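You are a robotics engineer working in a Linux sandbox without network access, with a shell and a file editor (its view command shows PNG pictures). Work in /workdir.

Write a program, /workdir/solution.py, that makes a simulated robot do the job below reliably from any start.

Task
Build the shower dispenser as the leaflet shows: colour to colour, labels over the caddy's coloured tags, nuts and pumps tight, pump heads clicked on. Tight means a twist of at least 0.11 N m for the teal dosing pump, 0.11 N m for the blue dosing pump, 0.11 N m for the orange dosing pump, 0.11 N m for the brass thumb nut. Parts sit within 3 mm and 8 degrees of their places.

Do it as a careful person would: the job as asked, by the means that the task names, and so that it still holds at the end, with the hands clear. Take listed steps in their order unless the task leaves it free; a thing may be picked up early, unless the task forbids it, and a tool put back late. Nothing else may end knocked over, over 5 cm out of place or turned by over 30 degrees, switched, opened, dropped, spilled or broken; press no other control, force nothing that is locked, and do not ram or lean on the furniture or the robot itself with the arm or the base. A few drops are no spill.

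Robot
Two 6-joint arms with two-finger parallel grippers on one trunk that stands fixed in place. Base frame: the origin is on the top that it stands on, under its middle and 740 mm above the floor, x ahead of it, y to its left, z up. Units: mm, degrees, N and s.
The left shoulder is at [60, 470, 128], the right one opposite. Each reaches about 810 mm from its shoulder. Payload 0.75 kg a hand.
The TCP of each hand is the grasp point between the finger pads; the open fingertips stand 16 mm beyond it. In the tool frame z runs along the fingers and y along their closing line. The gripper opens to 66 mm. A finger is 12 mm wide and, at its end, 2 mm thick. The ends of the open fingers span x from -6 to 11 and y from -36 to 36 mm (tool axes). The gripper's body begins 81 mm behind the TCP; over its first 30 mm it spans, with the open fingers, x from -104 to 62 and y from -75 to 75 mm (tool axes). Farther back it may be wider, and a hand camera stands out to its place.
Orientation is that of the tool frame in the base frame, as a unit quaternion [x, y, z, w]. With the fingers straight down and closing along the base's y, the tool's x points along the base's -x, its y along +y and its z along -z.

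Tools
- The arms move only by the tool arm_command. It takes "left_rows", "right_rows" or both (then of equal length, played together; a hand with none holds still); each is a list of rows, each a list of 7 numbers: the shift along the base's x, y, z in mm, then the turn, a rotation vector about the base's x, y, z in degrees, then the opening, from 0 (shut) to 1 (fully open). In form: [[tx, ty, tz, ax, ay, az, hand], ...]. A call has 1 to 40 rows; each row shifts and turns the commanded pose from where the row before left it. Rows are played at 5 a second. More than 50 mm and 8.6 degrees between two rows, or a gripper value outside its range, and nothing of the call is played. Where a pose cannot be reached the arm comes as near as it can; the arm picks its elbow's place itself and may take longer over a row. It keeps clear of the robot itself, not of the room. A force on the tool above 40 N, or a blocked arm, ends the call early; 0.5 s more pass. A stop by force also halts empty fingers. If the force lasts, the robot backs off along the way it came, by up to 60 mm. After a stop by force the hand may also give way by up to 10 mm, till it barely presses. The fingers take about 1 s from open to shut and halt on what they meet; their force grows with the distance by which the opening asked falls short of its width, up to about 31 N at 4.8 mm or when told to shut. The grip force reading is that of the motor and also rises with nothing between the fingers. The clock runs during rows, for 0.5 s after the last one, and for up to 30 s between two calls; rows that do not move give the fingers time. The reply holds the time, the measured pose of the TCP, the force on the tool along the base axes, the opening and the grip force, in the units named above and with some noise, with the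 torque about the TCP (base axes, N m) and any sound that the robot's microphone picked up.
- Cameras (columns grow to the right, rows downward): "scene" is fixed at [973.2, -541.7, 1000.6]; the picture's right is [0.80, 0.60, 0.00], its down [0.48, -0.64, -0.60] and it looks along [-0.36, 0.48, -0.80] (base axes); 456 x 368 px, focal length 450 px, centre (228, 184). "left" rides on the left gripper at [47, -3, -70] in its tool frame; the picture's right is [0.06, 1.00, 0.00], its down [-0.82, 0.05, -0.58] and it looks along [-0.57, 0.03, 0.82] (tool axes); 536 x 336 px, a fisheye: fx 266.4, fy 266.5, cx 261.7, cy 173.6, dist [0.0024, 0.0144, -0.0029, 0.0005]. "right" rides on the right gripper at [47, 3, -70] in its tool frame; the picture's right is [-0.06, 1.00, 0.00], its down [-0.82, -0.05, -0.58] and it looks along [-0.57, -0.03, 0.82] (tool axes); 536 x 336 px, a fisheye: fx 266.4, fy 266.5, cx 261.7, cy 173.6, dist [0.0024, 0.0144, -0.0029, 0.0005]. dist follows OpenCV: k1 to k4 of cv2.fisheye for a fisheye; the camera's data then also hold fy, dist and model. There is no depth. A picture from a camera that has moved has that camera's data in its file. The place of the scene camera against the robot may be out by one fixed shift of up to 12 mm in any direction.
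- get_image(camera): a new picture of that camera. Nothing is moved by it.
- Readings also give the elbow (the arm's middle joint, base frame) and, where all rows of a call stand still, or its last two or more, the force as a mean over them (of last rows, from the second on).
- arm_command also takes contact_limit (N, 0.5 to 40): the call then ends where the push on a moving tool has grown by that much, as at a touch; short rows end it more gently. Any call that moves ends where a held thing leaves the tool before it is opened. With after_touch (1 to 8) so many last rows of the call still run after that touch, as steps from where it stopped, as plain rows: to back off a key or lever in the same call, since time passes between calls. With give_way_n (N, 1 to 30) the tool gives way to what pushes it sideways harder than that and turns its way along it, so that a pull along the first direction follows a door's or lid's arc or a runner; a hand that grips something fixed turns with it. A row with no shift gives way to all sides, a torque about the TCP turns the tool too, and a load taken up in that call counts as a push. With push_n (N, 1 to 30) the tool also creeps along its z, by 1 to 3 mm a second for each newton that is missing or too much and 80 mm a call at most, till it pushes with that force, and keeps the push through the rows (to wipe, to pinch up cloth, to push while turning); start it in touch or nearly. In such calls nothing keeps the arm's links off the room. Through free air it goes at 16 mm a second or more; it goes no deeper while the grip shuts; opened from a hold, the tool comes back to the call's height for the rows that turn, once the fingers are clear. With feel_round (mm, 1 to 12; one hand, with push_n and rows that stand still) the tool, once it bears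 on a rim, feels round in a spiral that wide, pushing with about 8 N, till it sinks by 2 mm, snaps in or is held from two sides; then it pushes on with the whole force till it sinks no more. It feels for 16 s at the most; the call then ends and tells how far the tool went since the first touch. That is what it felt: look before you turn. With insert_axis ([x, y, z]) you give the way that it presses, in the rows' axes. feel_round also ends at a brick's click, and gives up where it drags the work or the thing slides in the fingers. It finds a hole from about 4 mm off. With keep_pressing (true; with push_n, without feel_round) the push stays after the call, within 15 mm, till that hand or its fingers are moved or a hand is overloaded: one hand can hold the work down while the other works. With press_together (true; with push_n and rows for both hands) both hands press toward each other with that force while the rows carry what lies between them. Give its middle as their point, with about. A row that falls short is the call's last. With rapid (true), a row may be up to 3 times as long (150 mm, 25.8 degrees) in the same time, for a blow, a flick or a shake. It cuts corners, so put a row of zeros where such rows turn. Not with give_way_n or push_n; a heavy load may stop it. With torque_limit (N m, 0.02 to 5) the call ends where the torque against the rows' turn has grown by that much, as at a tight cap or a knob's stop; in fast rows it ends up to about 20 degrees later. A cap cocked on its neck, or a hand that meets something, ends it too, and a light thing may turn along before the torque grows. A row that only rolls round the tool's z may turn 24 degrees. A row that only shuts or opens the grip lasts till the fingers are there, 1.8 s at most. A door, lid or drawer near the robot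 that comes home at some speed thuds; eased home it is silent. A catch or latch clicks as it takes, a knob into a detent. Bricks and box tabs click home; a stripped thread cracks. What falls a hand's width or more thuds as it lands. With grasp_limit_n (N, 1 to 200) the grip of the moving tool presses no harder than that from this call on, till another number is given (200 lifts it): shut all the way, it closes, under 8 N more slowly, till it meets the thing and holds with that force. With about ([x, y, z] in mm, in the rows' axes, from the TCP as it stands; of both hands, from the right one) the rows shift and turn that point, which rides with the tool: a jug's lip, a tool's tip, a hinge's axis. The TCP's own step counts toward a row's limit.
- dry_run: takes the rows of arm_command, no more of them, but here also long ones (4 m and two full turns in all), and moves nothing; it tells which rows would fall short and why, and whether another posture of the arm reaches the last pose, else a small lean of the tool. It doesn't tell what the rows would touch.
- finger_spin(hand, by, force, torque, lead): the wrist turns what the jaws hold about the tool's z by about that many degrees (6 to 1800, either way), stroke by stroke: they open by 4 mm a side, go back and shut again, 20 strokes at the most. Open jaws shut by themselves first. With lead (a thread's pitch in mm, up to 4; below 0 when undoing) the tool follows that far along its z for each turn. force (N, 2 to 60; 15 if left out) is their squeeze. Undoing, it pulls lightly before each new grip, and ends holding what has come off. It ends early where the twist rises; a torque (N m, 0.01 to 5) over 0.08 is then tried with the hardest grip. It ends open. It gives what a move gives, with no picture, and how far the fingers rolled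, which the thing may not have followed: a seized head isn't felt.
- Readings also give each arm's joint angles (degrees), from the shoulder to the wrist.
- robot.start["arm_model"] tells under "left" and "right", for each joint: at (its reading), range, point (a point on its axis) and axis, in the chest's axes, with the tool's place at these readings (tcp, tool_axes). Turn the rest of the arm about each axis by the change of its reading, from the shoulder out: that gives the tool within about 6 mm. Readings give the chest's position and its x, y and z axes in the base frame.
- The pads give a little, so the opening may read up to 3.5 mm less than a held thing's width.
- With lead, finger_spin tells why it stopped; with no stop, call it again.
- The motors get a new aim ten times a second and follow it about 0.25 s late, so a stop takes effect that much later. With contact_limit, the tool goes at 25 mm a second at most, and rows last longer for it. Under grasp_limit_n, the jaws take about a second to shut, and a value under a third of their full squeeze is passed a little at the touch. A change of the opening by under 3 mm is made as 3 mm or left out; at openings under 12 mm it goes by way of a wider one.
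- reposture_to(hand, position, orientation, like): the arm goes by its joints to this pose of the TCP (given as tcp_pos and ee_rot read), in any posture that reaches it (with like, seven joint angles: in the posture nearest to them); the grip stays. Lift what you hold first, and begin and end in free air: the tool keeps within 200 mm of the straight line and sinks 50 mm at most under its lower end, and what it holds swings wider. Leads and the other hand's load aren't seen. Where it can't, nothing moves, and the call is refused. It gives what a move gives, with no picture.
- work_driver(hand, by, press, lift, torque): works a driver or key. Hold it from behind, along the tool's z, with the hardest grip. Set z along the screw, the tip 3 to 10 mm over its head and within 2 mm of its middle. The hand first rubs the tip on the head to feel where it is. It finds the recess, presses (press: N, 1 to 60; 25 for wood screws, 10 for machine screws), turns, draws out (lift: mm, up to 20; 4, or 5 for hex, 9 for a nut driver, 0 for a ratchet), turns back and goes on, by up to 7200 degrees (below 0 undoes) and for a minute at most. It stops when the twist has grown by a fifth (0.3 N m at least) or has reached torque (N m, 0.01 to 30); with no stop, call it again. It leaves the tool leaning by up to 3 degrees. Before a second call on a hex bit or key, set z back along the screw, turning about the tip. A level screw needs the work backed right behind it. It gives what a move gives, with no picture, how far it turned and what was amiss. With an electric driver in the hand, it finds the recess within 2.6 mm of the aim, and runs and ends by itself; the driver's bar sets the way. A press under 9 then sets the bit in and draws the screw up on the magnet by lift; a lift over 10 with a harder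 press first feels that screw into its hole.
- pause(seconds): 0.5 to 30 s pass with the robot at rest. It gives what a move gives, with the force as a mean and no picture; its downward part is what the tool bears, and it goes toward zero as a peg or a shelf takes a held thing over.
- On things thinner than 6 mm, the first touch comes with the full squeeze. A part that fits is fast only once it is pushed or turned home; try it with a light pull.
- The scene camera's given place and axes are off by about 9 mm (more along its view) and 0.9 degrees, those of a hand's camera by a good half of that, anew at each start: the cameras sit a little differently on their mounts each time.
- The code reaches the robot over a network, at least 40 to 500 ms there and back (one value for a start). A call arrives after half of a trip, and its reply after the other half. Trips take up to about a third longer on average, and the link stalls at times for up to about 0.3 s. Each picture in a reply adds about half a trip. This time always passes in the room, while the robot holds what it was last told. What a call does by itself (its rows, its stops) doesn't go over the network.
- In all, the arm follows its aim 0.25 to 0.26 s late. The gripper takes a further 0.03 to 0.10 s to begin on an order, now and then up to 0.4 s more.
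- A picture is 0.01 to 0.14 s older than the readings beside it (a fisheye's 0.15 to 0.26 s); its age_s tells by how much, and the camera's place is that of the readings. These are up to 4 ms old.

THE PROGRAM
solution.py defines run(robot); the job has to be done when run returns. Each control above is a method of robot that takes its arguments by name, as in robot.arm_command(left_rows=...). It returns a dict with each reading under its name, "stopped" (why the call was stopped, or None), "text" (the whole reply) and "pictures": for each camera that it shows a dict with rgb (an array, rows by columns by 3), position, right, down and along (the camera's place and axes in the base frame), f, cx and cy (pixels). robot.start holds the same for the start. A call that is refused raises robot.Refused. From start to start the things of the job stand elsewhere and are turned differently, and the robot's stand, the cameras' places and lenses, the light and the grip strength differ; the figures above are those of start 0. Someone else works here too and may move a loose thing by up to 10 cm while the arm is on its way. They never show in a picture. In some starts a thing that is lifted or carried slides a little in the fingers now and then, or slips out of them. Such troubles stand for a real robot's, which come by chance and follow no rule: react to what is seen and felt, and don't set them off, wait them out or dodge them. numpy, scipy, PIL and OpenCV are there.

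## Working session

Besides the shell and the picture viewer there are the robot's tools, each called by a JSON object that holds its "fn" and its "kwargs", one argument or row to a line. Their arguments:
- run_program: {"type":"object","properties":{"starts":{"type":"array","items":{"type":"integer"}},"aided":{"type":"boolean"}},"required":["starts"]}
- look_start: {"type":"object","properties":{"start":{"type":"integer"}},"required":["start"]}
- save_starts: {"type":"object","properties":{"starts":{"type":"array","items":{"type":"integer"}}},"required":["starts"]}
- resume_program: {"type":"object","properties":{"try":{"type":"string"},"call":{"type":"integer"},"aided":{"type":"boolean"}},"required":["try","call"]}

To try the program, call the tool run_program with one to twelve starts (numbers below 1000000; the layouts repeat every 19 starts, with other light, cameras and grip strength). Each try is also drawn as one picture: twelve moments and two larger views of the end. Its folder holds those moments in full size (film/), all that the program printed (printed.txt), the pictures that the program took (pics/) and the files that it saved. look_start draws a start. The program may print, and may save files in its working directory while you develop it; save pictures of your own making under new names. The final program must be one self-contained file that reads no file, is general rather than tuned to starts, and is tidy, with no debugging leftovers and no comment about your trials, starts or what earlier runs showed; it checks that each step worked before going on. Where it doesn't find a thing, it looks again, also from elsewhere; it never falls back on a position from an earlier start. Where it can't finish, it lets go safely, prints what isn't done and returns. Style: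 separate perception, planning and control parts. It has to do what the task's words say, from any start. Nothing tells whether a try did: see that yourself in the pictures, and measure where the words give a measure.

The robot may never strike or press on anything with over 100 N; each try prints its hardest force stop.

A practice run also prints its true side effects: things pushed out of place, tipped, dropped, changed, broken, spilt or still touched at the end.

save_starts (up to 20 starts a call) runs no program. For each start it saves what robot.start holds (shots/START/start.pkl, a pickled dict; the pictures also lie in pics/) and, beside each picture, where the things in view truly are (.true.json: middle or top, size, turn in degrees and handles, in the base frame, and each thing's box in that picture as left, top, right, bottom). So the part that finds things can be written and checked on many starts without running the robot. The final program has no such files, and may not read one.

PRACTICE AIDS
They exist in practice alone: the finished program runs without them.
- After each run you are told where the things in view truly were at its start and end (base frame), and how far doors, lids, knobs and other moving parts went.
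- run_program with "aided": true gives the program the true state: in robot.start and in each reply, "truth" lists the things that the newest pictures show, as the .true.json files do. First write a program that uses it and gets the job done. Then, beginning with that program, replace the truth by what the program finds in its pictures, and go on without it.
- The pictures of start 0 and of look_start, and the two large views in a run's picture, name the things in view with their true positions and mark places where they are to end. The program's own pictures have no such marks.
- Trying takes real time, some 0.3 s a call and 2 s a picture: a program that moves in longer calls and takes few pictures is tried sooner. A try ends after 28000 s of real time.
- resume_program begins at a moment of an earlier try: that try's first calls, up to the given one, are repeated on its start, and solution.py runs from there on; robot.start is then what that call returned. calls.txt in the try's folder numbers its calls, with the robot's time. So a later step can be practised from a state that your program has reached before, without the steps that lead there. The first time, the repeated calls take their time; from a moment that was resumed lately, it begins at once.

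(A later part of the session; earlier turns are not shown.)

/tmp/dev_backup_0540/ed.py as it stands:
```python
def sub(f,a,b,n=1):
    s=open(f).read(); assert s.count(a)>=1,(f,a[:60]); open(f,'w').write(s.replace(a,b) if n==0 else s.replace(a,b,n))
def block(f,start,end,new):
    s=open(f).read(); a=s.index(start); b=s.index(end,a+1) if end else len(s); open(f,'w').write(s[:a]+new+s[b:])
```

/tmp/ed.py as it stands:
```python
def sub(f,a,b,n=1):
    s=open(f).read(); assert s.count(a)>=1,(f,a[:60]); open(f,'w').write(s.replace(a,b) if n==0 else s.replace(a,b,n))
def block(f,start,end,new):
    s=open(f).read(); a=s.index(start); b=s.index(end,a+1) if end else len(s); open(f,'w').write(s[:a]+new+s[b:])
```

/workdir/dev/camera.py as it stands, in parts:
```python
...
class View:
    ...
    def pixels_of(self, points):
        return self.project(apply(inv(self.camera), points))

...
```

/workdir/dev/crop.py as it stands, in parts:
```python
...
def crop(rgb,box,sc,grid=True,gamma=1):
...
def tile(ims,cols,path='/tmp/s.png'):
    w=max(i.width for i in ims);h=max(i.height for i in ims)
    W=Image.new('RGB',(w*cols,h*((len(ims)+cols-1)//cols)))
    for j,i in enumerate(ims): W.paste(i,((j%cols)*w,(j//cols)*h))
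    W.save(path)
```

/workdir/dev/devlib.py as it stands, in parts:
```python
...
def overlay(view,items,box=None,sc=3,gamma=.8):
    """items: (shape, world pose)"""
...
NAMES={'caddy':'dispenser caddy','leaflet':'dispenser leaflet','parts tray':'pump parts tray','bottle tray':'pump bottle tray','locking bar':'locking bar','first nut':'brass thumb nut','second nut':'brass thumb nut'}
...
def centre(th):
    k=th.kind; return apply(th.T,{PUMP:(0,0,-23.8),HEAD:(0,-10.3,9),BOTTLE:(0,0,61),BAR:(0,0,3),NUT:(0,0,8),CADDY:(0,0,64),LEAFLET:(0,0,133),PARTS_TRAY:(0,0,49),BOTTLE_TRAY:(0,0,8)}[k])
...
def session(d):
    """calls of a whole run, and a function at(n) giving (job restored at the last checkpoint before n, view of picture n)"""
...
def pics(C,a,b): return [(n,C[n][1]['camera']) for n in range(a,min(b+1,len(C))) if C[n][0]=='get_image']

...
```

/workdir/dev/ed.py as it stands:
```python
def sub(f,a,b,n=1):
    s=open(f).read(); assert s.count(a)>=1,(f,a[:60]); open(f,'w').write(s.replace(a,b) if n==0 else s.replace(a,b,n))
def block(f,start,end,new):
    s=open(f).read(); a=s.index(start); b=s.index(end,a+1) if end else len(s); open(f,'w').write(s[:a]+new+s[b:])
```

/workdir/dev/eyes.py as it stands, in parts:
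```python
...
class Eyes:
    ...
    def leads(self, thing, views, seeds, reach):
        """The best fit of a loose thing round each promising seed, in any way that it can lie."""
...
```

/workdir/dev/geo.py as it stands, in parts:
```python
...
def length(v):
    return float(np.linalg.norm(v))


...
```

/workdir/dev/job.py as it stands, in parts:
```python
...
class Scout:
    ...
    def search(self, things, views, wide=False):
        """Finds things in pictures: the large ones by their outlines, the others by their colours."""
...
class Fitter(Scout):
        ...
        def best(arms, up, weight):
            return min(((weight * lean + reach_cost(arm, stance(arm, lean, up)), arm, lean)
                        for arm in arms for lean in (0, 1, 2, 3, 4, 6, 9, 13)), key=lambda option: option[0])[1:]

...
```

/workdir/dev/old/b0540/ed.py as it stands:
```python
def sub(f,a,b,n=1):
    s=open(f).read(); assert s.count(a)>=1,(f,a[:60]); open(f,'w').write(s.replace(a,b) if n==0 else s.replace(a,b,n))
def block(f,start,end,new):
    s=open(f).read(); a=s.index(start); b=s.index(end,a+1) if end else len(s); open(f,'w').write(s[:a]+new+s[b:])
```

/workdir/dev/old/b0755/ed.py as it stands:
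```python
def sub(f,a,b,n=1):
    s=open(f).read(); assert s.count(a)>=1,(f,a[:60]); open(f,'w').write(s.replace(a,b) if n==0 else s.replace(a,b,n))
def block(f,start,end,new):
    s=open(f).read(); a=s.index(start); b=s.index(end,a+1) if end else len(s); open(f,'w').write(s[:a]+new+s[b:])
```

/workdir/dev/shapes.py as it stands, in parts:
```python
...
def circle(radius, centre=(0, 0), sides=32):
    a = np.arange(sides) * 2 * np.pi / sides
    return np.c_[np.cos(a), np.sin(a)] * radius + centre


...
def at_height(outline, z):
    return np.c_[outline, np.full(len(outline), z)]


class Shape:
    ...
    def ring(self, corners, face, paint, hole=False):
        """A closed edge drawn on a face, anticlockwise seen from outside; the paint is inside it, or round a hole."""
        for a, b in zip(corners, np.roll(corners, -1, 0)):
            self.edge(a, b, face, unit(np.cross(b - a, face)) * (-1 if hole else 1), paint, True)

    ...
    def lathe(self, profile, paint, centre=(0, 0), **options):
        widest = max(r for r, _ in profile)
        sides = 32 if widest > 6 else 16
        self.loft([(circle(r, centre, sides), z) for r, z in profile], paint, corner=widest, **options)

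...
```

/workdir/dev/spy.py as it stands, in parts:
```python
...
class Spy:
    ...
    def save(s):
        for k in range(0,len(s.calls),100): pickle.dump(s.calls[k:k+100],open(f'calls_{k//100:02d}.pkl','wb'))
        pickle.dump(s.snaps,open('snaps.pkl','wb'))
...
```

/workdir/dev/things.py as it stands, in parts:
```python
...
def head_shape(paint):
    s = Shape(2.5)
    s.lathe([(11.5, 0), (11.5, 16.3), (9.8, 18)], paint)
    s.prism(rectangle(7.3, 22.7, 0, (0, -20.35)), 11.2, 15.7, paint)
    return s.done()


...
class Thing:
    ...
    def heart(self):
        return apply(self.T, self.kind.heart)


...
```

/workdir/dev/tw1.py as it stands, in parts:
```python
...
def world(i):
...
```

```bash
cd /workdir/dev && sed -n 420,840p job.py | grep -v "#D$"
```

```text
        self.watch_load(arm)
        arm.line(shifted(place, -Z) @ inv(arm.grip), touch=15)
        self.release(arm)
        part.T = place
        if not self.eyes.check(part, [self.eyes.take(arm)]):
            raise Setback(f"the {part.name} did not stay where it was put", part)

    def bring(self, part, seat, rise):
        """Takes a part to that height over its seat, by way of the table if it needs another grasp. Returns the
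        arm, and the part's place in the caddy's frame."""
        world = self.world
        for _ in range(6):
            arm, choices, targets = self.holder(part), self.choices(part), alike(world.caddy.T @ pose(p=seat), part.kind.period)
            cost, plan = plan_transfer(world, part, choices, targets, rise)
            cost += 1000 if arm and part.needs_regrasp else 0
            staged, staging = NEVER, None
            if cost > (70 if arm else 35):
                staged, staging = plan_staging(self.arms, world, part, choices, targets, rise, [])
            if min(cost, staged) == NEVER and choices and not arm:
                staged, staging = plan_detour(self.arms, world, part, choices)
            if staged + 12 < cost:
                self.set_aside(part, *staging)
            elif arm and cost >= 1000:
                self.put_down(arm)
            elif plan is None:
                break
            elif arm:
                self.travel(arm, arm.model.joints_for(shifted(plan[1], rise * Z) @ inv(arm.grip)))
                return arm, inv(world.caddy.T) @ plan[1]
            else:
                self.pick(part, plan[0])
        raise Setback(f"there is no way to take the {part.name} to its place", None if self.holder(part) else part)

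    def sight_caddy(self, arm, local, gate, attempt):
        """Goes to where the hand's camera sees the gate past the load, and finds the caddy from there."""
        world, view = self.world, self.watch_load(arm)
        over = shifted(world.caddy.T @ local, (gate.mouth + 16) * Z) @ inv(arm.grip)
        choices = collections.deque(lookouts(arm, world, view, over, apply(local, gate.tips) + gate.mouth * Z))
        choices.rotate(-attempt)
        views = []
        for stands in choices:
            for stand in stands:
                arm.line(stand)
                views.append(self.watch_load(arm))
            seen = self.eyes.check_caddy(views)
            if seen:
                return
        if not arm.load.setbacks:
            raise Setback("the caddy does not show past the hand")

    def lower(self, arm, target, height):
        """Takes the load straight down, or up, to that height over its place."""
        arm.shift((target[2, 3] + height - (arm.tool() @ arm.grip)[2, 3]) * Z, pace=6)

    def is_below(self, arm, target, tips, height):
        """Whether these points of the load have come down to that height over their places."""
        self.watch_load(arm, 1.35)
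        off = apply(arm.load.T, tips) - apply(target, tips)
        return off[:, 2].max() < height and np.abs(off[:, :2]).max() < max(9, 0.7 * arm.load.kind.bulk)

    def stir(self, arm, target, gate, depth):
        arm.relax()
        arm.stir(target @ inv(arm.grip), apply(arm.grip, np.mean(gate.tips, 0)), depth, gate.stir, gate.swing)

    def sinks(self, arm, target, gate, aim, passed):
        """Takes the load down by one stage, stirring it if it catches. Tells whether it has got there."""
        self.lower(arm, target, aim)
        if self.is_below(arm, target, gate.tips, passed):
            return True
        if gate.stir:
            self.stir(arm, target, gate, np.clip(arm.load.T[2, 3] - target[2, 3] - aim, 4, 11))
        return gate.stir and self.is_below(arm, target, gate.tips, passed)

    def wedge(self, arm, target, gate, passed):
        """Stirs a head on its stem and, once it is down to that height, pushes it no harder than the fingers can hold
        it. Tells whether it got there."""
        self.lower(arm, target, -1)
        for wider in (0, 1):
            self.stir(arm, target, gate._replace(stir=gate.stir + wider), 5)
            if (arm.tool() @ arm.grip)[2, 3] < target[2, 3] + passed:
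                arm.push(12, 7, arm.grip[:3, 3])
                return True
        return False

    def enter(self, arm, local, gate, threaded):
        """Takes the load down through a gate. Where it catches, it is lifted and aimed anew, a little to one side. A part
        that is threaded through an earlier gate cannot fall off, and may in the end be left to settle by itself."""
        part, span = arm.load, max(50, arm.load.shape.radius)
        for attempt in range(4):
            if not threaded:
                self.sight_caddy(arm, local, gate, attempt)
            target, point = self.world.caddy.T @ local, apply(arm.grip, np.mean(gate.tips, 0))
            aside = 1.2 * rz(120 * attempt + 60 * part.setbacks) @ X * (attempt > 1)
            high, middle, low = (shifted(target, aside + (gate.mouth + up) * Z) @ inv(arm.grip) for up in (19, 12, 6))
            arm.line(*([high] if arm.reaches(high) else []), middle, pace=8)
            arm.settle(middle, point, 1.5, span)
            if gate.stir:
                self.lower(arm, target, gate.mouth + 6)
                arm.settle(low, point, span=span, rounds=0)
            if part.kind is HEAD:
                through = self.wedge(arm, target, gate, 1 + 0.6 * attempt)
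            else:
                through = all(self.sinks(arm, target, gate, *stage) for stage in gate.stages)
            if through or threaded and attempt == 2:
                return
            arm.relax()
            self.lower(arm, target, gate.mouth + 18)
            if threaded:
                self.eyes.check_caddy([self.watch_load(arm)])
        part.needs_regrasp = part.kind is not BAR
        raise Setback(f"the {part.name} does not go on")

    def put_on(self, part, x):
        """Puts a part on the caddy, that far along it, and sees that it sits there."""
        mount = MOUNTS[part.kind]
        if part.kind is BOTTLE and not part.label_read:
            self.read_label(part)
        arm, local = self.bring(part, (x, 0, mount.loose), mount.rise)
        arm.heard = ""
        for gate in mount.gates:
            self.enter(arm, local, gate, gate is not mount.gates[0])
        self.release(arm)
        part.fast = part.kind is HEAD and "snap" in arm.heard
        self.world.seat(part, (x, 0, mount.home if part.fast else mount.loose))
        self.inspect(part, arm)

    def find_again(self, part, arm):
        """Finds a fitted part exactly, in the picture of the hand that is about to work on it."""
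        views = [self.eyes.take(arm)]
        anchored = part.kind is HEAD and self.eyes.check_caddy(views, (8, 30))
        if not (self.eyes.check_fitted(part, views) or anchored):
            self.withdraw(arm)
            self.inspect(part, arm)
            raise Setback(f"the {part.name} does not show under the hand")

    def stroke(self, part, arm, angle, pace):
        """Takes a screw between the fingers from straight above and turns it; returns whether it resisted."""
        arm.roll(-SIGN[arm.side] * arm.q[5] - np.sign(angle) * max(abs(angle) / 2, 60))
        self.find_again(part, arm)
        T = screwing_pose(part.T[:3, 3] + 21.5 * Z, azimuth(-arm.tool()[:3, 0])) @ pose(p=-X)
        if length(step_between(arm.tool(), T)[:3]) > 5:
            arm.line(T, pace=8)
        arm.settle(T, tolerance=1.0)
        arm.set_fingers(0)
        if abs(arm.width - part.kind.grips[0].width + 1.5) > 3.5:
            raise Setback(f"the fingers missed the {part.name}")
        start = arm.q[5]
        resisted = "torque" in (arm.roll(angle, pace, torque_limit=TIGHT if angle > 0 else 1.0) or "")
        gone, mount = SIGN[arm.side] * (arm.q[5] - start), MOUNTS[part.kind]
        part.turned += gone
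        sunk = part.seat[2] - max(mount.loose - PITCH[part.kind] * max(part.turned, 0) / 360, mount.home)
        part.T, part.seat = shifted(part.T, -sunk * Z), part.seat - sunk * Z
        return resisted

    def snug(self, part, arm):
        """The wrist springs back after a stop, so it is turned on by small steps till it has given a firm twist."""
        most = 0.0
        for step in (5, 2, 2, 2, 2):
            arm.roll(step, 2.5)
            most = max(most, arm.twist)
            if most > TIGHT + WRIST_FRICTION:
                break
        print(f"The {part.name} is screwed down; the wrist read {most:.2f} N m.")

    def tighten(self, part):
        """Screws a part down, stroke by stroke, till it resists twice running with its whole thread run in."""
        mount, point, wide = MOUNTS[part.kind], part.T[:3, 3] + 21 * Z, part.kind.grips[0].width + 12
        thread = 360 * (mount.loose - mount.home) / PITCH[part.kind]
        arm = min(self.arms, key=lambda arm: screwing_cost(arm, point))
        T = screwing_pose(point, azimuth(point - SHOULDER[arm.side]))
        high = max(up for up in range(25, 56, 5) if up == 25 or reach_cost(arm, shifted(T, up * Z)) < 12)
        arm.opening, arm.heard = wide, ""
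        self.travel(arm, arm.model.joints_for(shifted(T, high * Z)))
        self.eyes.check_caddy([self.eyes.take(arm)], (8, 30))
        stops, most = 0, part.turned + thread + 1100
        while stops < 2:
            if part.turned > most:
                raise Setback(f"the {part.name} does not get tight")
            stops = stops + 1 if self.stroke(part, arm, *((40, 5) if stops else (300, 12))) else 0
            if stops == 2 and part.turned > thread - 270:
                self.snug(part, arm)
            arm.set_fingers(wide)
        part.fast = part.turned > thread - 270
        if not part.fast:
            self.stroke(part, arm, -min(part.turned + 90, 300), 8)
            arm.set_fingers(wide)
        arm.roll(-SIGN[arm.side] * arm.q[5])
        self.withdraw(arm)
        self.inspect(part, arm)
        if not part.fast:
            raise Setback(f"the {part.name} binds before it is down")

    def press_home(self, head):
        """Presses a head down with the fingertips till it is heard to snap, or else is seen to be home. It takes on
        their lean, so they stand straight."""
        def stance(arm, lean, up):
            top = apply(head.T, (18 + up) * Z)
            return pose(rz(azimuth(top - SHOULDER[arm.side])) @ ry(180 - lean), top) @ pose(p=-FINGERTIP)

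        def best(arms, up, weight):
            return min(((weight * lean + reach_cost(arm, stance(arm, lean, up)), arm, lean)
                        for arm in arms for lean in (0, 1, 2, 3, 4, 6, 9, 13)), key=lambda option: option[0])[1:]

        self.check_head(head)
        arm, lean = best(self.arms, 6, 12)
        arm.opening = 30
        self.travel(arm, arm.model.joints_for(stance(arm, best([arm], 25, 3)[1], 25)))
        self.find_again(head, arm)
        arm.opening, arm.heard = 6, ""
        arm.line(stance(arm, lean, 5), pace=5)
        arm.settle(stance(arm, lean, 5), FINGERTIP, tolerance=1.0)
        arm.shift(-11 * Z, pace=4)
        arm.push(36, 14, FINGERTIP)
        arm.relax()
        arm.line(stance(arm, best([arm], 25, 3)[1], 25), pace=8)
        arm.set_fingers(30)
        head.fast = "snap" in arm.heard or self.check_head(head)
        head.seat[2] = MOUNTS[HEAD].home if head.fast else head.seat[2]
        self.inspect(head, arm)
        if not head.fast:
            raise Setback(f"the {head.name} does not click on")

    def aim_nozzle(self, head):
        """Swivels a head on its stem, so that its nozzle points to the front."""
        world, front = self.world, self.world.caddy.T @ pose(p=head.seat)
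        head.T = front @ pose(rz(head.swivel))
        _, plan = plan_transfer(world, head, holds(self.arms, world, head, 0), [front], 0)
        if plan is None:
            raise Setback(f"there is no way to take hold of the {head.name}")
        arm = plan[0].arm
        self.close_on(head, plan[0], 0.18)
        arm.line(turned(arm.tool(), step_between(head.T, front)[5], apply(inv(arm.tool()), head.heart())), pace=3)
        arm.relax()
        arm.set_fingers(plan[0].opening)
        self.withdraw(arm)
        self.inspect(head, arm)
        if abs(head.swivel) > MOST_SWIVEL:
            raise Setback(f"the nozzle of the {head.name} does not point to the front")


# ======================================================================================
# The job: the steps in their order
# ======================================================================================


class Job(Fitter):
    TRIES = 5

    def place_caddy(self):
        """Slides the caddy to where the hands can reach straight down to all its screws."""
        world = self.world
        places = caddy_places(self.arms, world)
        if not places:
            raise Setback("there is no place at which the caddy can be worked on")
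        _, place, blocking = places[0]
        hemmed = [part for part in hemmed_in(self.arms, world, place) if part not in blocking]
        for part in blocking + hemmed:
            if not self.clear_away(part, place) and part in blocking:
                raise Setback(f"the {part.name} cannot be moved out of the caddy's way")
        self.drag_caddy(place)
        if working_cost(self.arms, world.caddy.T) > working_cost(self.arms, place) + 20:
            raise Setback("the caddy did not come to its place")

    def clear_away(self, part, place):
        """Sets a part down where it is well clear of the caddy on its way to that place; tells whether it could."""
        world, mount = self.world, MOUNTS[part.kind]
        keep_out = world.built_at(place) + [(world.caddy.shape, stepped(world.caddy.T, step_between(world.caddy.T, place) / 2))]
        targets = alike(place @ pose(p=(self.station(part), 0, mount.loose)), part.kind.period)
        _, staging = plan_staging(self.arms, world, part, self.choices(part), targets, mount.rise, keep_out)
        if staging:
            self.set_aside(part, *staging)
        return bool(staging)

    def station(self, part):
        """How far along the caddy a part belongs."""
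        if part.kind is NUT:
            return STUDS[self.world.nuts.index(part)]
        return self.world.socket.get(part.paint, 0.0)

    def seek(self, part):
        """Looks for a lost part. Once it has been sought on the table in vain, it may hang askew at its own seat."""
        caddy, seat, views = self.world.caddy, (self.station(part), 0, MOUNTS[part.kind].loose), []
        for turn in (40, -40) if part.setbacks else ():
            views += self.look_from_front(part, apply(caddy.T, seat), turn)
        local = self.measure(part, seat, views) if views and self.eyes.check_caddy(views) else None
        part.T = None if local is None else caddy.T @ local
        if part.T is None:
            self.relocate(part)

    def fit(self, part):
        """Puts a part on and makes it fast, as far as that is still to do."""
        if part.kind is BOTTLE and working_cost(self.arms, self.world.caddy.T) > 100:
            self.empty_hands()
            self.place_caddy()
        if part.T is None:
            self.seek(part)
        if part.seat is None:
            self.put_on(part, self.station(part))
        if part.kind is BOTTLE:
            self.check_label(part)
        elif part.kind is BAR:
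            self.check_bar(part)
        elif not part.fast:
            (self.press_home if part.kind is HEAD else self.tighten)(part)
        if part.kind is HEAD and abs(part.swivel) > MOST_SWIVEL:
            self.aim_nozzle(part)
        part.done = True

    def free_hands(self):
        """Brings the hands clear after a setback. Returns the part that has slipped out of one, if any."""
        world, dropped = self.world, None
        for arm in self.arms:
            arm.relax()
            if arm.load:
                arm.set_fingers(0)
            if arm.load is world.caddy or arm.load and arm.width < 1:
                dropped = arm.load
                self.release(arm)
            elif arm.load:
                arm.load.T = arm.tool() @ arm.grip
                if self.lift_needed(arm.load):
                    arm.shift(self.lift_needed(arm.load) * Z, pace=8)
            elif Room(world.placed()).hand_gap(arm.tool(), arm.width) < 20:
                arm.set_fingers(arm.opening or arm.width + 9)
                self.withdraw(arm)
        return dropped

    def recover(self, lost):
        """Finds out, after a setback, where the caddy and a part that was lost are now."""
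        missing = self.free_hands() or lost
        if missing in self.world.parts and missing.seat is None:
            self.relocate(missing)
        elif self.world.caddy.T is not None:
            self.find_caddy()

    def attempt(self, action, *arguments):
        """Does something, and returns the setback that it meets, if any."""
        try:
            action(*arguments)
        except (Setback, self.robot.Refused, ValueError) as trouble:
            print(f"Setback: {trouble}.")
            return trouble if isinstance(trouble, Setback) else Setback(str(trouble))
        return None

    def work_on(self, thing, action):
        """Does a step for a thing, with hands that hold nothing else."""
        self.empty_hands(thing)
        action(thing)

    def empty_hands(self, keep=None):
        for arm in self.arms:
            if arm.load not in (None, keep):
                self.put_down(arm)

    def persist(self, action, things):
        """Does the same step for some things. One that meets a setback is tried again after the others."""
        waiting, failure = collections.deque(things), None
        for thing in things:
            thing.setbacks = 0
        while waiting:
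            thing = waiting.popleft()
            trouble = self.attempt(self.work_on, thing, action)
            if trouble is None:
                continue
            for troubled in {thing, trouble.lost or thing}:
                troubled.setbacks += 1
            thing.needs_regrasp |= thing.setbacks == 2 and thing.kind is not BAR
            self.attempt(self.recover, trouble.lost)
            if thing.setbacks >= self.TRIES:
                failure = trouble
            elif self.holder(thing) or thing.seat is not None:
                waiting.appendleft(thing)
            else:
                waiting.append(thing)
        if failure:
            raise failure

    def build(self):
        world = self.world
        if world.caddy.T is None:  #R
            self.persist(lambda _: self.survey(), [world.caddy])
        if not world.socket:  #R
            self.persist(self.read_label, world.bottles)
            self.persist(lambda _: self.place_caddy(), [world.caddy])
            self.persist(lambda _: self.read_tags(), [world.caddy])
        for parts in (world.bottles, [world.bar], world.nuts, world.pumps, world.heads):
            self.persist(self.fit, parts)

    def finish(self):
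        """Empties the hands and takes them aside, and prints what is not done."""
        self.attempt(self.free_hands)
        for arm in self.arms:
            if arm.load:
                self.attempt(self.put_down, arm)
            self.attempt(self.park, arm)
        left = [part.name for part in self.world.parts if not part.done]
        print(f"Not done: {', '.join(left)}." if left else "The dispenser is built.")
```

```bash
cd /workdir/dev && for s in 3007 3008 3010; do echo == $s; grep -nE "DROPPED|relocate|RESULT" ../runs/046_start$s/printed.txt | cut -c1-230; done; cat e_d3.py | head -40
```

```text
== 3007
== 3008
== 3010
from ed import *
sub('things.py', '''            [(UPRIGHT, 9, 360, 1), (rx(180), 9, 360, 0.8)] + [(LYING @ rz(roll), 11.5, 360, 0.8) for roll in (-14, 194)],
''', '''            [(UPRIGHT, 9, 360, 1), (rx(180), 9, 360, 0.8)] + [(LYING @ rz(roll), 11.5, 360, 0.8) for roll in (-14, 90, 194)],
''', 1)
sub('things.py', '''3, 15, leans=UNDER_RACK))
PART_KINDS''', '''3, 15, leans=UNDER_RACK)
            + across(5, 23, (90, 270), 3, 30, leans=range(120, 241, 10))
            + [grip._replace(G=pose(rz(turn)) @ grip.G) for turn in (-14, 14) for grip in across(16, 43, (0, 180), 3, 40, -10)])
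PART_KINDS''', 1)
```

```bash
cd /workdir/dev && cat lg; for s in 3007 3008 3010; do echo == $s; ls ../runs/046_start$s | tr '\n' ' '; ./lg 046_start$s 0 400 | grep -E "DROPPED|relocate|RESULT" | cut -c1-200; done
```

```text
#!/bin/bash
# lg RUN from to
awk -v a=$2 -v b=$3 '/^#/{n=substr($1,2)+0} n>=a&&n<=b' /workdir/runs/$1/log.txt | grep -v " stroke " | cut -c1-${4:-210}
== 3007
calls.txt calls_00.pkl calls_01.pkl calls_02.pkl ck_153.pkl ck_193.pkl ck_284.pkl ck_45.pkl ck_47.pkl ck_49.pkl ck_62.pkl ck_64.pkl film film.png log.txt pics printed.txt snaps.pkl solution.py #77 DROPPED teal bottle [492.0 -61.2 41.3] || true [488.0, -112.0, 24.0] yaw -4.0 tilt 90
#85 relocate teal bottle False 0.42 [492.4 -93.4 20.5] [0.1 1.0 0.0] || true [488.0, -112.0, 24.0] yaw -4.0 tilt 90
#105 relocate teal bottle False 0.47 [492.1 -104.5 21.1] [-0.1 -1.0 -0.0] || true [488.0, -112.0, 24.0] yaw -4.0 tilt 90
#154 RESULT ok teal bottle || true [-66.   -0.2   9. ] yaw -1 tilt 0 caddy [352.0, 23.0] 89.0
#167 DROPPED teal pump head [490.0 81.3 61.7] || true [477.0, 153.0, 9.0] yaw 3.0 tilt 180
#175 relocate teal pump head False 0.65 [479.8 144.3 8.9] [-0.0 0.0 1.0] || true [477.0, 153.0, 9.0] yaw 3.0 tilt 180
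#194 RESULT ok teal pump head || true [301.0, 435.0, 9.0] yaw -178.0 tilt 180
#206 DROPPED second nut [499.5 82.3 63.3] || true [573.0, 159.0, 13.0] yaw 35.0 tilt 86
#214 relocate second nut False 0.55 [579.2 160.5 7.8] [-0.0 -0.0 1.0] || true [573.0, 159.0, 13.0] yaw 35.0 tilt 86
#225 relocate second nut False 0.58 [577.7 159.9 7.8] [-0.0 -0.0 1.0] || true [573.0, 159.0, 13.0] yaw 35.0 tilt 86
#236 relocate second nut False 0.59 [577.7 160.1 7.8] [-0.0 -0.0 1.0] || true [573.0, 159.0, 13.0] yaw 35.0 tilt 86
#249 relocate second nut False 0.56 [577.8 159.9 7.8] [-0.0 -0.0 1.0] || true [573.0, 159.0, 13.0] yaw 35.0 tilt 86
#267 relocate second nut False 0.54 [572.5 153.2 7.7] [-0.0 -0.0 1.0] || true [568.0, 153.0, 13.0] yaw -3.0 tilt 86
#285 RESULT ok second nut || true [300.0, 316.0, 13.0] yaw 87.0 tilt 86
== 3008
calls.txt calls_00.pkl calls_01.pkl calls_02.pkl ck_154.pkl ck_208.pkl ck_265.pkl ck_45.pkl ck_83.pkl ck_85.pkl film film.png log.txt pics printed.txt snaps.pkl solution.py #70 relocate orange pump False 0.71 [564.7 154.2 16.2] [1.0 0.1 -0.1] || true [538.0, 149.0, 16.0] yaw 94.0 tilt 90
#98 DROPPED teal bottle [524.8 -82.7 41.3] || true [519.0, -183.0, 24.0] yaw 57.0 tilt 90
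#106 relocate teal bottle False 0.52 [517.5 -177.8 22.2] [-0.5 -0.8 -0.0] || true [519.0, -183.0, 24.0] yaw 57.0 tilt 90
#155 RESULT ok teal bottle || true [-67.   0.   9.] yaw 1 tilt 0 caddy [340.0, 34.0] 90.0
#169 DROPPED teal pump head [486.7 82.0 68.1] || true [407.0, 40.0, 9.0] yaw 54.0 tilt 180
#177 relocate teal pump head False 0.59 [408.4 36.9 9.3] [0.0 0.0 1.0] || true [407.0, 40.0, 9.0] yaw 54.0 tilt 180
#209 RESULT ok teal pump head || true [306.0, -549.0, 9.0] yaw -177.0 tilt 180
#225 DROPPED second nut [498.6 82.4 69.6] || true [494.0, 160.0, 13.0] yaw -23.0 tilt 86
#233 relocate second nut False 0.57 [487.3 162.9 12.8] [0.9 -0.4 0.1] || true [494.0, 160.0, 13.0] yaw -23.0 tilt 86
#266 RESULT ok second nut || true [305.0, -451.0, 8.0] yaw -62.0 tilt 0
== 3010
calls.txt calls_00.pkl calls_01.pkl calls_02.pkl calls_03.pkl ck_134.pkl ck_45.pkl ck_61.pkl ck_63.pkl film film.png log.txt pics printed.txt snaps.pkl solution.py #76 DROPPED blue bottle [528.2 -92.8 41.5] || true [474.0, -101.0, 24.0] yaw 8.0 tilt 90
#84 relocate blue bottle False 0.45 [476.9 -103.7 22.6] [-1.0 -0.1 0.0] || true [474.0, -101.0, 24.0] yaw 8.0 tilt 90
#135 RESULT ok blue bottle || true [1. 0. 9.] yaw 0 tilt 0 caddy [355.0, 29.0] 90.0
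#147 DROPPED teal pump head [485.3 82.7 74.5] || true [484.0, 70.0, 9.0] yaw 64.0 tilt 90
#155 relocate teal pump head False 0.44 [478.2 59.3 9.2] [0.0 0.0 1.0] || true [484.0, 70.0, 9.0] yaw 64.0 tilt 90
#167 relocate teal pump head False 0.45 [477.8 59.2 9.3] [0.0 0.0 1.0] || true [484.0, 70.0, 9.0] yaw 64.0 tilt 90
#179 relocate teal pump head False 0.44 [477.8 59.4 9.3] [0.0 0.0 1.0] || true [484.0, 70.0, 9.0] yaw 64.0 tilt 90
#191 relocate teal pump head False 0.45 [477.7 59.3 9.3] [0.0 0.0 1.0] || true [484.0, 70.0, 9.0] yaw 64.0 tilt 90
#203 relocate teal pump head False 0.44 [477.8 59.4 9.3] [0.0 0.0 1.0] || true [484.0, 70.0, 9.0] yaw 64.0 tilt 90
#215 relocate teal pump head False 0.45 [477.9 59.2 9.2] [0.0 0.0 1.0] || true [484.0, 70.0, 9.0] yaw 64.0 tilt 90
#215 RESULT failed teal pump head 301, in grasp
#228 DROPPED second nut [496.9 82.9 70.0] || true [558.0, 169.0, 13.0] yaw 49.0 tilt 86
#236 relocate second nut False 0.58 [559.9 166.8 8.0] [-0.0 0.0 1.0] || true [558.0, 169.0, 13.0] yaw 49.0 tilt 86
#247 relocate second nut False 0.63 [559.1 165.8 7.9] [-0.0 -0.0 1.0] || true [558.0, 169.0, 13.0] yaw 49.0 tilt 86
#264 relocate second nut False 0.61 [556.7 167.8 8.0] [-0.0 0.0 1.0] || true [556.0, 171.0, 13.0] yaw 30.0 tilt 86
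#275 relocate second nut False 0.58 [557.4 167.9 7.9] [-0.0 0.0 1.0] || true [556.0, 171.0, 13.0] yaw 30.0 tilt 86
#292 relocate second nut False 0.53 [555.4 170.8 7.9] [0.0 0.0 1.0] || true [554.0, 174.0, 13.0] yaw 6.0 tilt 86
#309 relocate second nut False 0.61 [559.7 168.9 8.0] [-0.0 -0.0 1.0] || true [558.0, 172.0, 13.0] yaw 39.0 tilt 86
#309 RESULT failed second nut line 2301, in grasp
```

```bash
cd /workdir/dev && cat > t_r.py <<'E'
from devlib import *
import sys
CASES=[('046_start3007',168,175,'teal pump head'),('046_start3008',170,177,'teal pump head'),('046_start3010',148,155,'teal pump head'),
('046_start3007',207,214,'second nut'),('046_start3008',226,233,'second nut'),('046_start3010',229,236,'second nut')]
S={}
ims=[]
for run,a,b,name in CASES:
    if run not in S: S[run]=session(run)
    C,at=S[run]; ns=[n for n,_ in pics(C,a,b)]
    j,_=at(ns[0]); V=[at(n,j)[1] for n in ns]
    part=next(p for p in j.world.parts if p.name==name); part.T=None
    tr=[t for v in V for t in v.truth or [] if t['name']==NAMES[name]]
    j.search([part],V); c=part.heart(); t=min(tr,key=lambda t:length(np.array(t['centre'])-c))
    print(run,name,t['centre'],t.get('yaw'),t.get('tilt'),t.get('size'))
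    kind=part.kind; rests=kind.rests; part.T=None; best=[]
    for r in rests:
        kind.rests=[r]; fits=j.eyes.leads(part,V,[c],0.9*kind.bulk)
        f=max(fits,key=lambda f:f[0]); best.append((f[0]/r.odds,f[1]))
        part.T=f[1]; print('   rest',round(f[0]/r.odds,2),centre(part),f[1][:3,2],-f[1][:3,1],[round(s.quality,2) for s in f[2]]); part.T=None
    kind.rests=rests
    T=max(best,key=lambda f:f[0])[1]
    for v in V:
        p=v.pixels_of(np.array(t['centre'])[None])[0]; box=(int(p[0]-32),int(p[1]-32),int(p[0]+32),int(p[1]+32))
        ims.append(crop(v.rgb,box,3,False,.8))
    for v in V[1:]:
        p=v.pixels_of(np.array(t['centre'])[None])[0]; box=(int(p[0]-32),int(p[1]-32),int(p[0]+32),int(p[1]+32))
        ims.append(overlay(v,[(part.shape,T)],box,3))
tile(ims,7).save('/tmp/s.png')
E
time python t_r.py
```

```text
046_start3007 teal pump head [477.0, 153.0, 9.0] 3.0 180 [23.0, 44.0, 18.0]
   rest 0.65 [477.9 154.4   8.9] [-0.  0.  1.] [-0.2  1.  -0. ] [np.float64(0.78), np.float64(0.73), np.float64(0.95), np.float64(0.89), np.float64(0.88)]
   rest 0.67 [478.9 154.5   8.9] [ 0.  0. -1.] [-0.1  1.   0. ] [np.float64(0.9), np.float64(0.87), np.float64(0.95), np.float64(0.96), np.float64(0.96)]
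   rest 0.53 [479.3 153.1   3.2] [ 1.   0.3 -0.1] [-0.3  0.9 -0.3] [np.float64(0.6), np.float64(0.57), np.float64(0.68), np.float64(0.92), np.float64(0.93)]
   rest 0.33 [480.1 147.6  19.7] [-0.8  0.5 -0.2] [-0.2  0.2  1. ] [np.float64(0.46), np.float64(0.47), np.float64(0.64), np.float64(0.63)]
   rest 0.62 [483.1 153.9   1.8] [-1.   0.1  0.1] [ 0.1  1.  -0.2] [np.float64(0.63), np.float64(0.6), np.float64(0.71), np.float64(0.84), np.float64(0.85)]
046_start3008 teal pump head [407.0, 40.0, 9.0] 54.0 180 [23.0, 44.0, 18.0]
   rest 0.59 [400.8  44.    9.3] [0. 0. 1.] [-0.7  0.7 -0. ] [np.float64(0.89), np.float64(0.9), np.float64(0.9), np.float64(0.95), np.float64(0.93)]
   rest 0.63 [400.3  42.1   8.7] [-0. -0. -1.] [-0.8  0.6  0. ] [np.float64(1.0), np.float64(1.0), np.float64(0.95), np.float64(0.94), np.float64(0.93)]
   rest 0.47 [399.5  40.6   7.9] [0.3 0.9 0.3] [-0.9  0.4 -0.3] [np.float64(0.76), np.float64(0.81), np.float64(0.85), np.float64(0.96), np.float64(0.97)]
   rest 0.39 [406.7  36.7  20.4] [-0.2  1.   0. ] [-0.1 -0.   1. ] [np.float64(0.56), np.float64(0.55), np.float64(0.55), np.float64(0.73), np.float64(0.77)]
   rest 0.54 [401.9  40.9   3.1] [-0.7 -0.7 -0.1] [-0.7  0.7 -0.2] [np.float64(0.58), np.float64(0.58), np.float64(0.91), np.float64(0.95)]
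046_start3010 teal pump head [484.0, 70.0, 9.0] 64.0 90 [23.0, 44.0, 18.0]
   rest 0.44 [483.2  68.3   9.1] [0. 0. 1.] [ 0.5  0.9 -0. ] [np.float64(0.71), np.float64(0.73), np.float64(0.69), np.float64(0.85), np.float64(0.85)]
   rest 0.42 [484.1  67.4   8.9] [ 0. -0. -1.] [ 0.6  0.8 -0. ] [np.float64(0.61), np.float64(0.65), np.float64(0.6), np.float64(0.76), np.float64(0.76)]
   rest 0.54 [483.1  67.3   5.8] [ 0.9 -0.4  0. ] [ 0.4  0.9 -0.2] [np.float64(0.98), np.float64(0.88), np.float64(0.98), np.float64(0.83), np.float64(0.85)]
   rest 0.38 [476.2  59.5  20.5] [-0.9  0.5 -0.1] [-0.1  0.   1. ] [np.float64(0.78), np.float64(0.52), np.float64(0.72), np.float64(0.72), np.float64(0.72)]
   rest 0.36 [485.2  65.4   7. ] [-0.7  0.7  0.1] [ 0.7  0.7 -0.2] [np.float64(0.58), np.float64(0.78), np.float64(0.69), np.float64(0.77), np.float64(0.78)]
046_start3007 second nut [573.0, 159.0, 13.0] 35.0 86 [26.0, 26.0, 16.0]
   rest 0.55 [579.3 160.7   7.8] [-0. -0.  1.] [-0.3 -1.  -0. ] [np.float64(0.88), np.float64(0.91), np.float64(0.77)]
   rest 0.6 [577.3 161.2  10.5] [ 0.7 -0.7 -0.2] [0.7 0.7 0. ] [np.float64(0.91), np.float64(0.9), np.float64(0.97), np.float64(0.64)]
046_start3008 second nut [494.0, 160.0, 13.0] -23.0 86 [26.0, 26.0, 16.0]
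   rest 0.47 [487.5 163.7   7.9] [-0.  0.  1.] [-0.1 -1.   0. ] [np.float64(0.68), np.float64(0.7), np.float64(0.55), np.float64(1.0), np.float64(1.0)]
   rest 0.71 [487.3 163.   12.7] [ 0.9 -0.4  0.1] [ 0.4  0.9 -0. ] [np.float64(0.99), np.float64(0.92), np.float64(0.97), np.float64(1.0), np.float64(1.0)]
046_start3010 second nut [558.0, 169.0, 13.0] 49.0 86 [26.0, 26.0, 16.0]
   rest 0.58 [559.5 166.7   8.1] [-0.  0.  1.] [-0. -1.  0.] [np.float64(0.66), np.float64(0.77), np.float64(0.85), np.float64(1.0), np.float64(0.94)]
   rest 0.66 [558.5 167.1  10.5] [ 0.8 -0.6 -0.2] [0.6 0.8 0. ] [np.float64(0.94), np.float64(0.94), np.float64(1.0), np.float64(0.99), np.float64(0.99)]Traceback (most recent call last):
  File "/workdir/dev/t_r.py", line 28, in <module>
    tile(ims,7).save('/tmp/s.png')
    ^^^^^^^^^^^^^^^^
AttributeError: 'NoneType' object has no attribute 'save'

real	0m10.530s
user	0m10.029s
sys	0m0.433s
```

View /tmp/s.png

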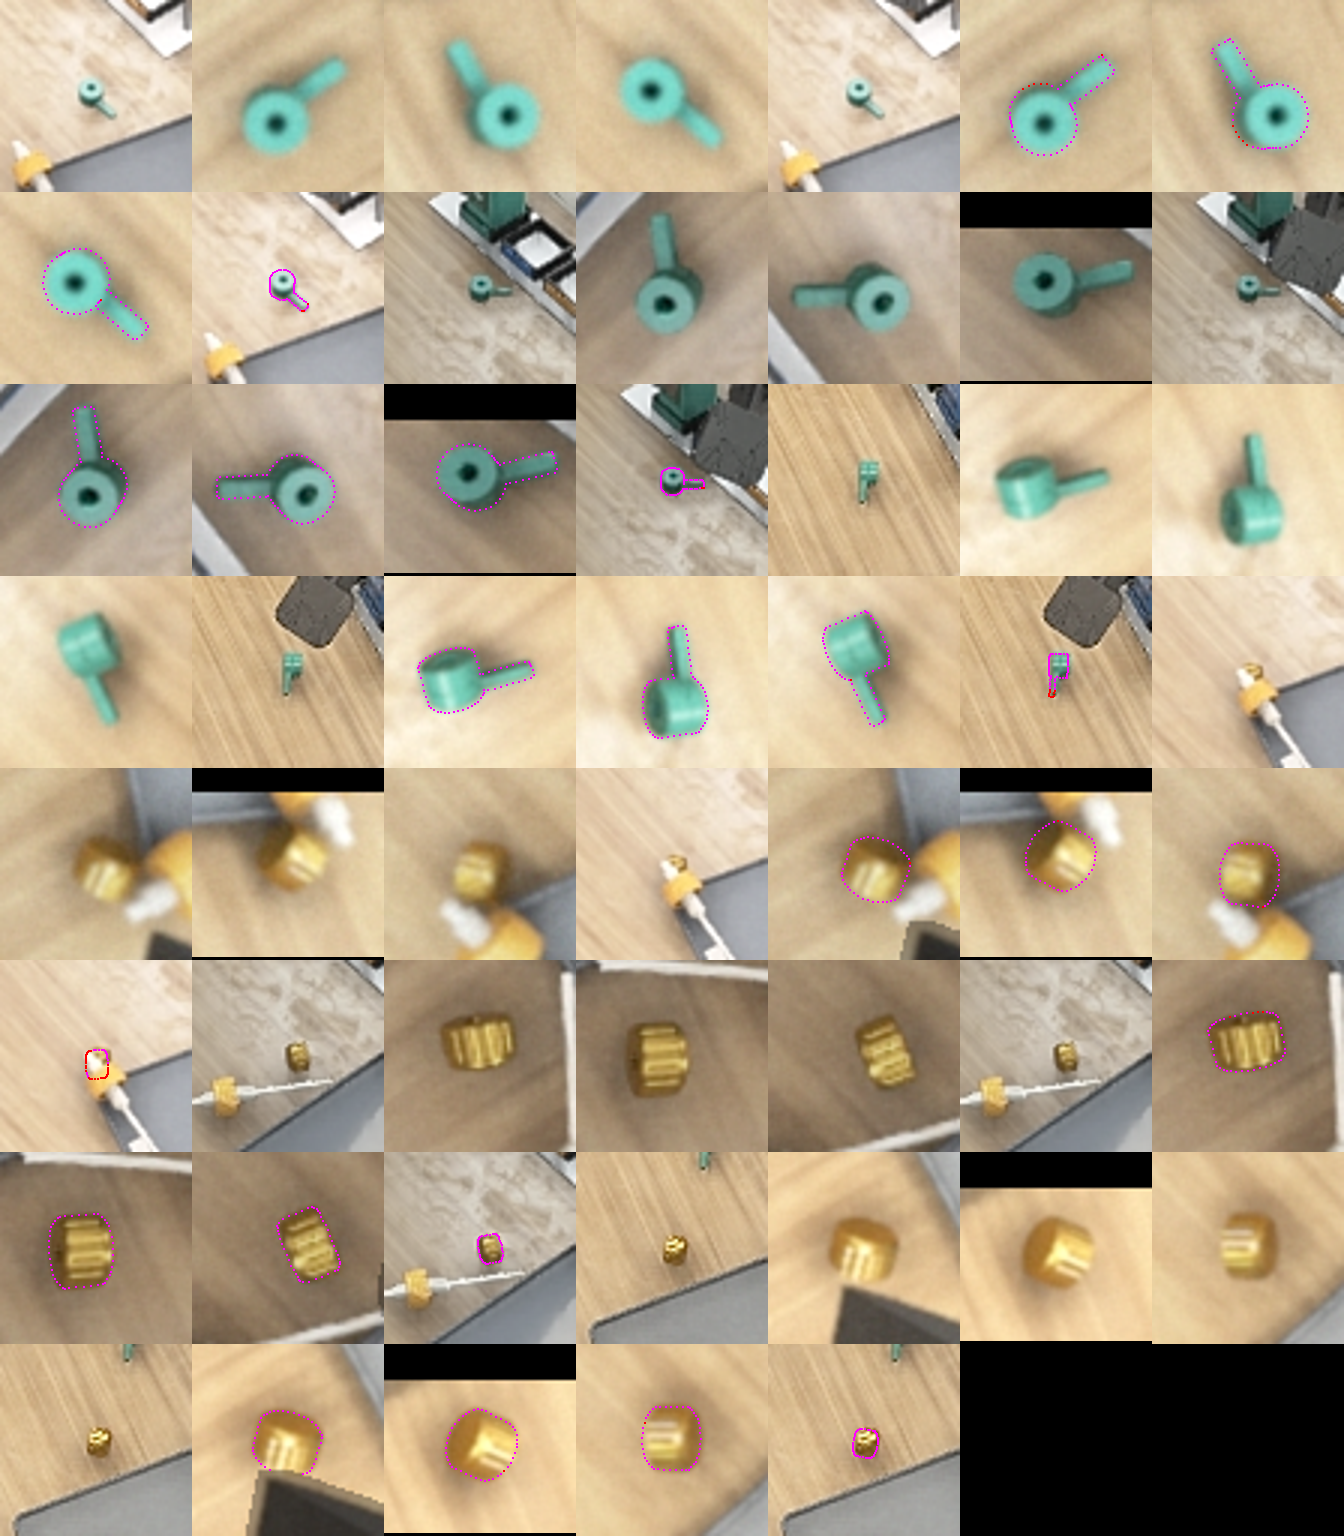

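```bash
cd /workdir/dev && mkdir -p old/b0825 && cp geo.py kin.py shapes.py things.py room.py camera.py calib.py eyes.py plan.py grasp.py control.py job.py old/b0825/ && sed -n 1,102p shapes.py | grep -n -A14 "def ring" ; ls ../runs | grep -E "^0(3[5-9]|4)" | tr '\n' ' '; for d in ../runs/0[34]*; do n=$(grep -cE "relocate (first nut|second nut|.* pump head)" $d/log.txt 2>/dev/null); [ "$n" != 0 -a -n "$n" ] && echo $d $n; done; grep -n -B2 -A22 "^def paintness" camera.py
```

```text
39:    def ring(self, corners, face, paint, hole=False):
40-        """A closed edge drawn on a face, anticlockwise seen from outside; the paint is inside it, or round a hole."""
41-        for a, b in zip(corners, np.roll(corners, -1, 0)):
42-            self.edge(a, b, face, unit(np.cross(b - a, face)) * (-1 if hole else 1), paint, True)
43-
44-    def loft(self, sections, paint, foot=True, top=True, corner=0.0, solid=True):
45-        """A convex body through (outline, height) sections. Without foot or top, that rim is left out."""
46-        rings = [at_height(outline, z) for outline, z in sections]
47-        n = len(rings[0])
48-        bands = [[unit(np.cross(lo[(i + 1) % n] - lo[i], hi[i] - lo[i])) for i in range(n)]
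49-                 for lo, hi in zip(rings, rings[1:])]
50-        planes = [np.r_[-Z, -rings[0][0, 2]], np.r_[Z, rings[-1][0, 2]]]
51-        for band, lo in zip(bands, rings):
52-            planes += [np.r_[band[i], band[i] @ lo[i]] for i in range(0, n, 2 if n > 20 else 1)]
53-        low, high = np.vstack(rings).min(0), np.vstack(rings).max(0)
035_start385 036_start401 036_start406 036_start409 036_start411 037_start1001 037_start1002 037_start1003 037_start1004 038_start1004 039_start1996 039_start2001 039_start2003 039_start2006 040_start2017 040_start2018 040_start2019 040_start2023 041_start2023 042_start2023 043_start1005 043_start1006 043_start1007 043_start1008 044_start1009 044_start1015 044_start1016 044_start1024 045_start1010 045_start1011 045_start1012 045_start1013 046_start3007 046_start3008 046_start3010 ../runs/031_start383 6
../runs/040_start2017 1
../runs/040_start2023 3
../runs/042_start2023 1
../runs/046_start3007 6
../runs/046_start3008 2
../runs/046_start3010 12
8-
9-
10:def paintness(paint, rgb):
11-    """A measure, nearly free of exposure, that is higher on this paint than on what usually surrounds it."""
12-    red, green, blue = (np.log(rgb[..., k] + 12) for k in range(3))
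13-    if paint in HUES:
14-        (u, v), a, b = HUES[paint].tolist(), red - green, blue - green
15-        return np.maximum(a * u + b * v - np.abs(a * v - b * u), 0)
16-    if paint == "white":
17-        return np.minimum(np.minimum(red, green), blue)
18-    if paint in ("dark", "metal"):
19-        return -np.maximum(np.maximum(red, green), blue)
20-    return 1.5 * (blue - red)
21-
22-
23-def sample(image, pixels):
24-    """Bilinear samples of an image at an array of pixels (rows x columns x 2)."""
25-    pixels = np.asarray(pixels, np.float32)
26-    return cv2.remap(image, pixels[..., 0], pixels[..., 1], cv2.INTER_LINEAR, borderMode=cv2.BORDER_REPLICATE)
27-
28-
29-class View:
30-    """One picture, its lens, the place of its camera, and the placed shape of what its hand carried."""
31-
32-    def __init__(self, picture):
```

```bash
cd /workdir/dev && python - <<'E'
from ed import *
sub('things.py','''    s.lathe([(11.5, 0), (11.5, 16.3), (9.8, 18)], paint)
''','''    s.lathe([(11.5, 0), (11.5, 16.3), (9.8, 18)], paint)
    s.ring(at_height(circle(3.4, count=16)[::-1], 0), -Z, "dark")
''',1)
E
grep -n -A4 "^def circle" shapes.py; grep -n -A12 "    def edge" shapes.py
```

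```text
7:def circle(radius, centre=(0, 0), sides=32):
8-    a = np.arange(sides) * 2 * np.pi / sides
9-    return np.c_[np.cos(a), np.sin(a)] * radius + centre
10-
11-
31:    def edge(self, a, b, first, second, paint, drawn=False):
32-        """An edge between two faces. It shows where it is an outline, or, if drawn, wherever the first face does."""
33-        a, b = np.asarray(a, float), np.asarray(b, float)
34-        count = max(1, int(length(b - a) / self.spacing + 0.43))
35-        for s in (np.arange(count) + 0.5) / count:
36-            self.samples.append(np.r_[a + s * (b - a), unit(b - a), first, second, drawn])
37-            self.paints.append(paint)
38-
39-    def ring(self, corners, face, paint, hole=False):
40-        """A closed edge drawn on a face, anticlockwise seen from outside; the paint is inside it, or round a hole."""
41-        for a, b in zip(corners, np.roll(corners, -1, 0)):
42-            self.edge(a, b, face, unit(np.cross(b - a, face)) * (-1 if hole else 1), paint, True)
43-
```

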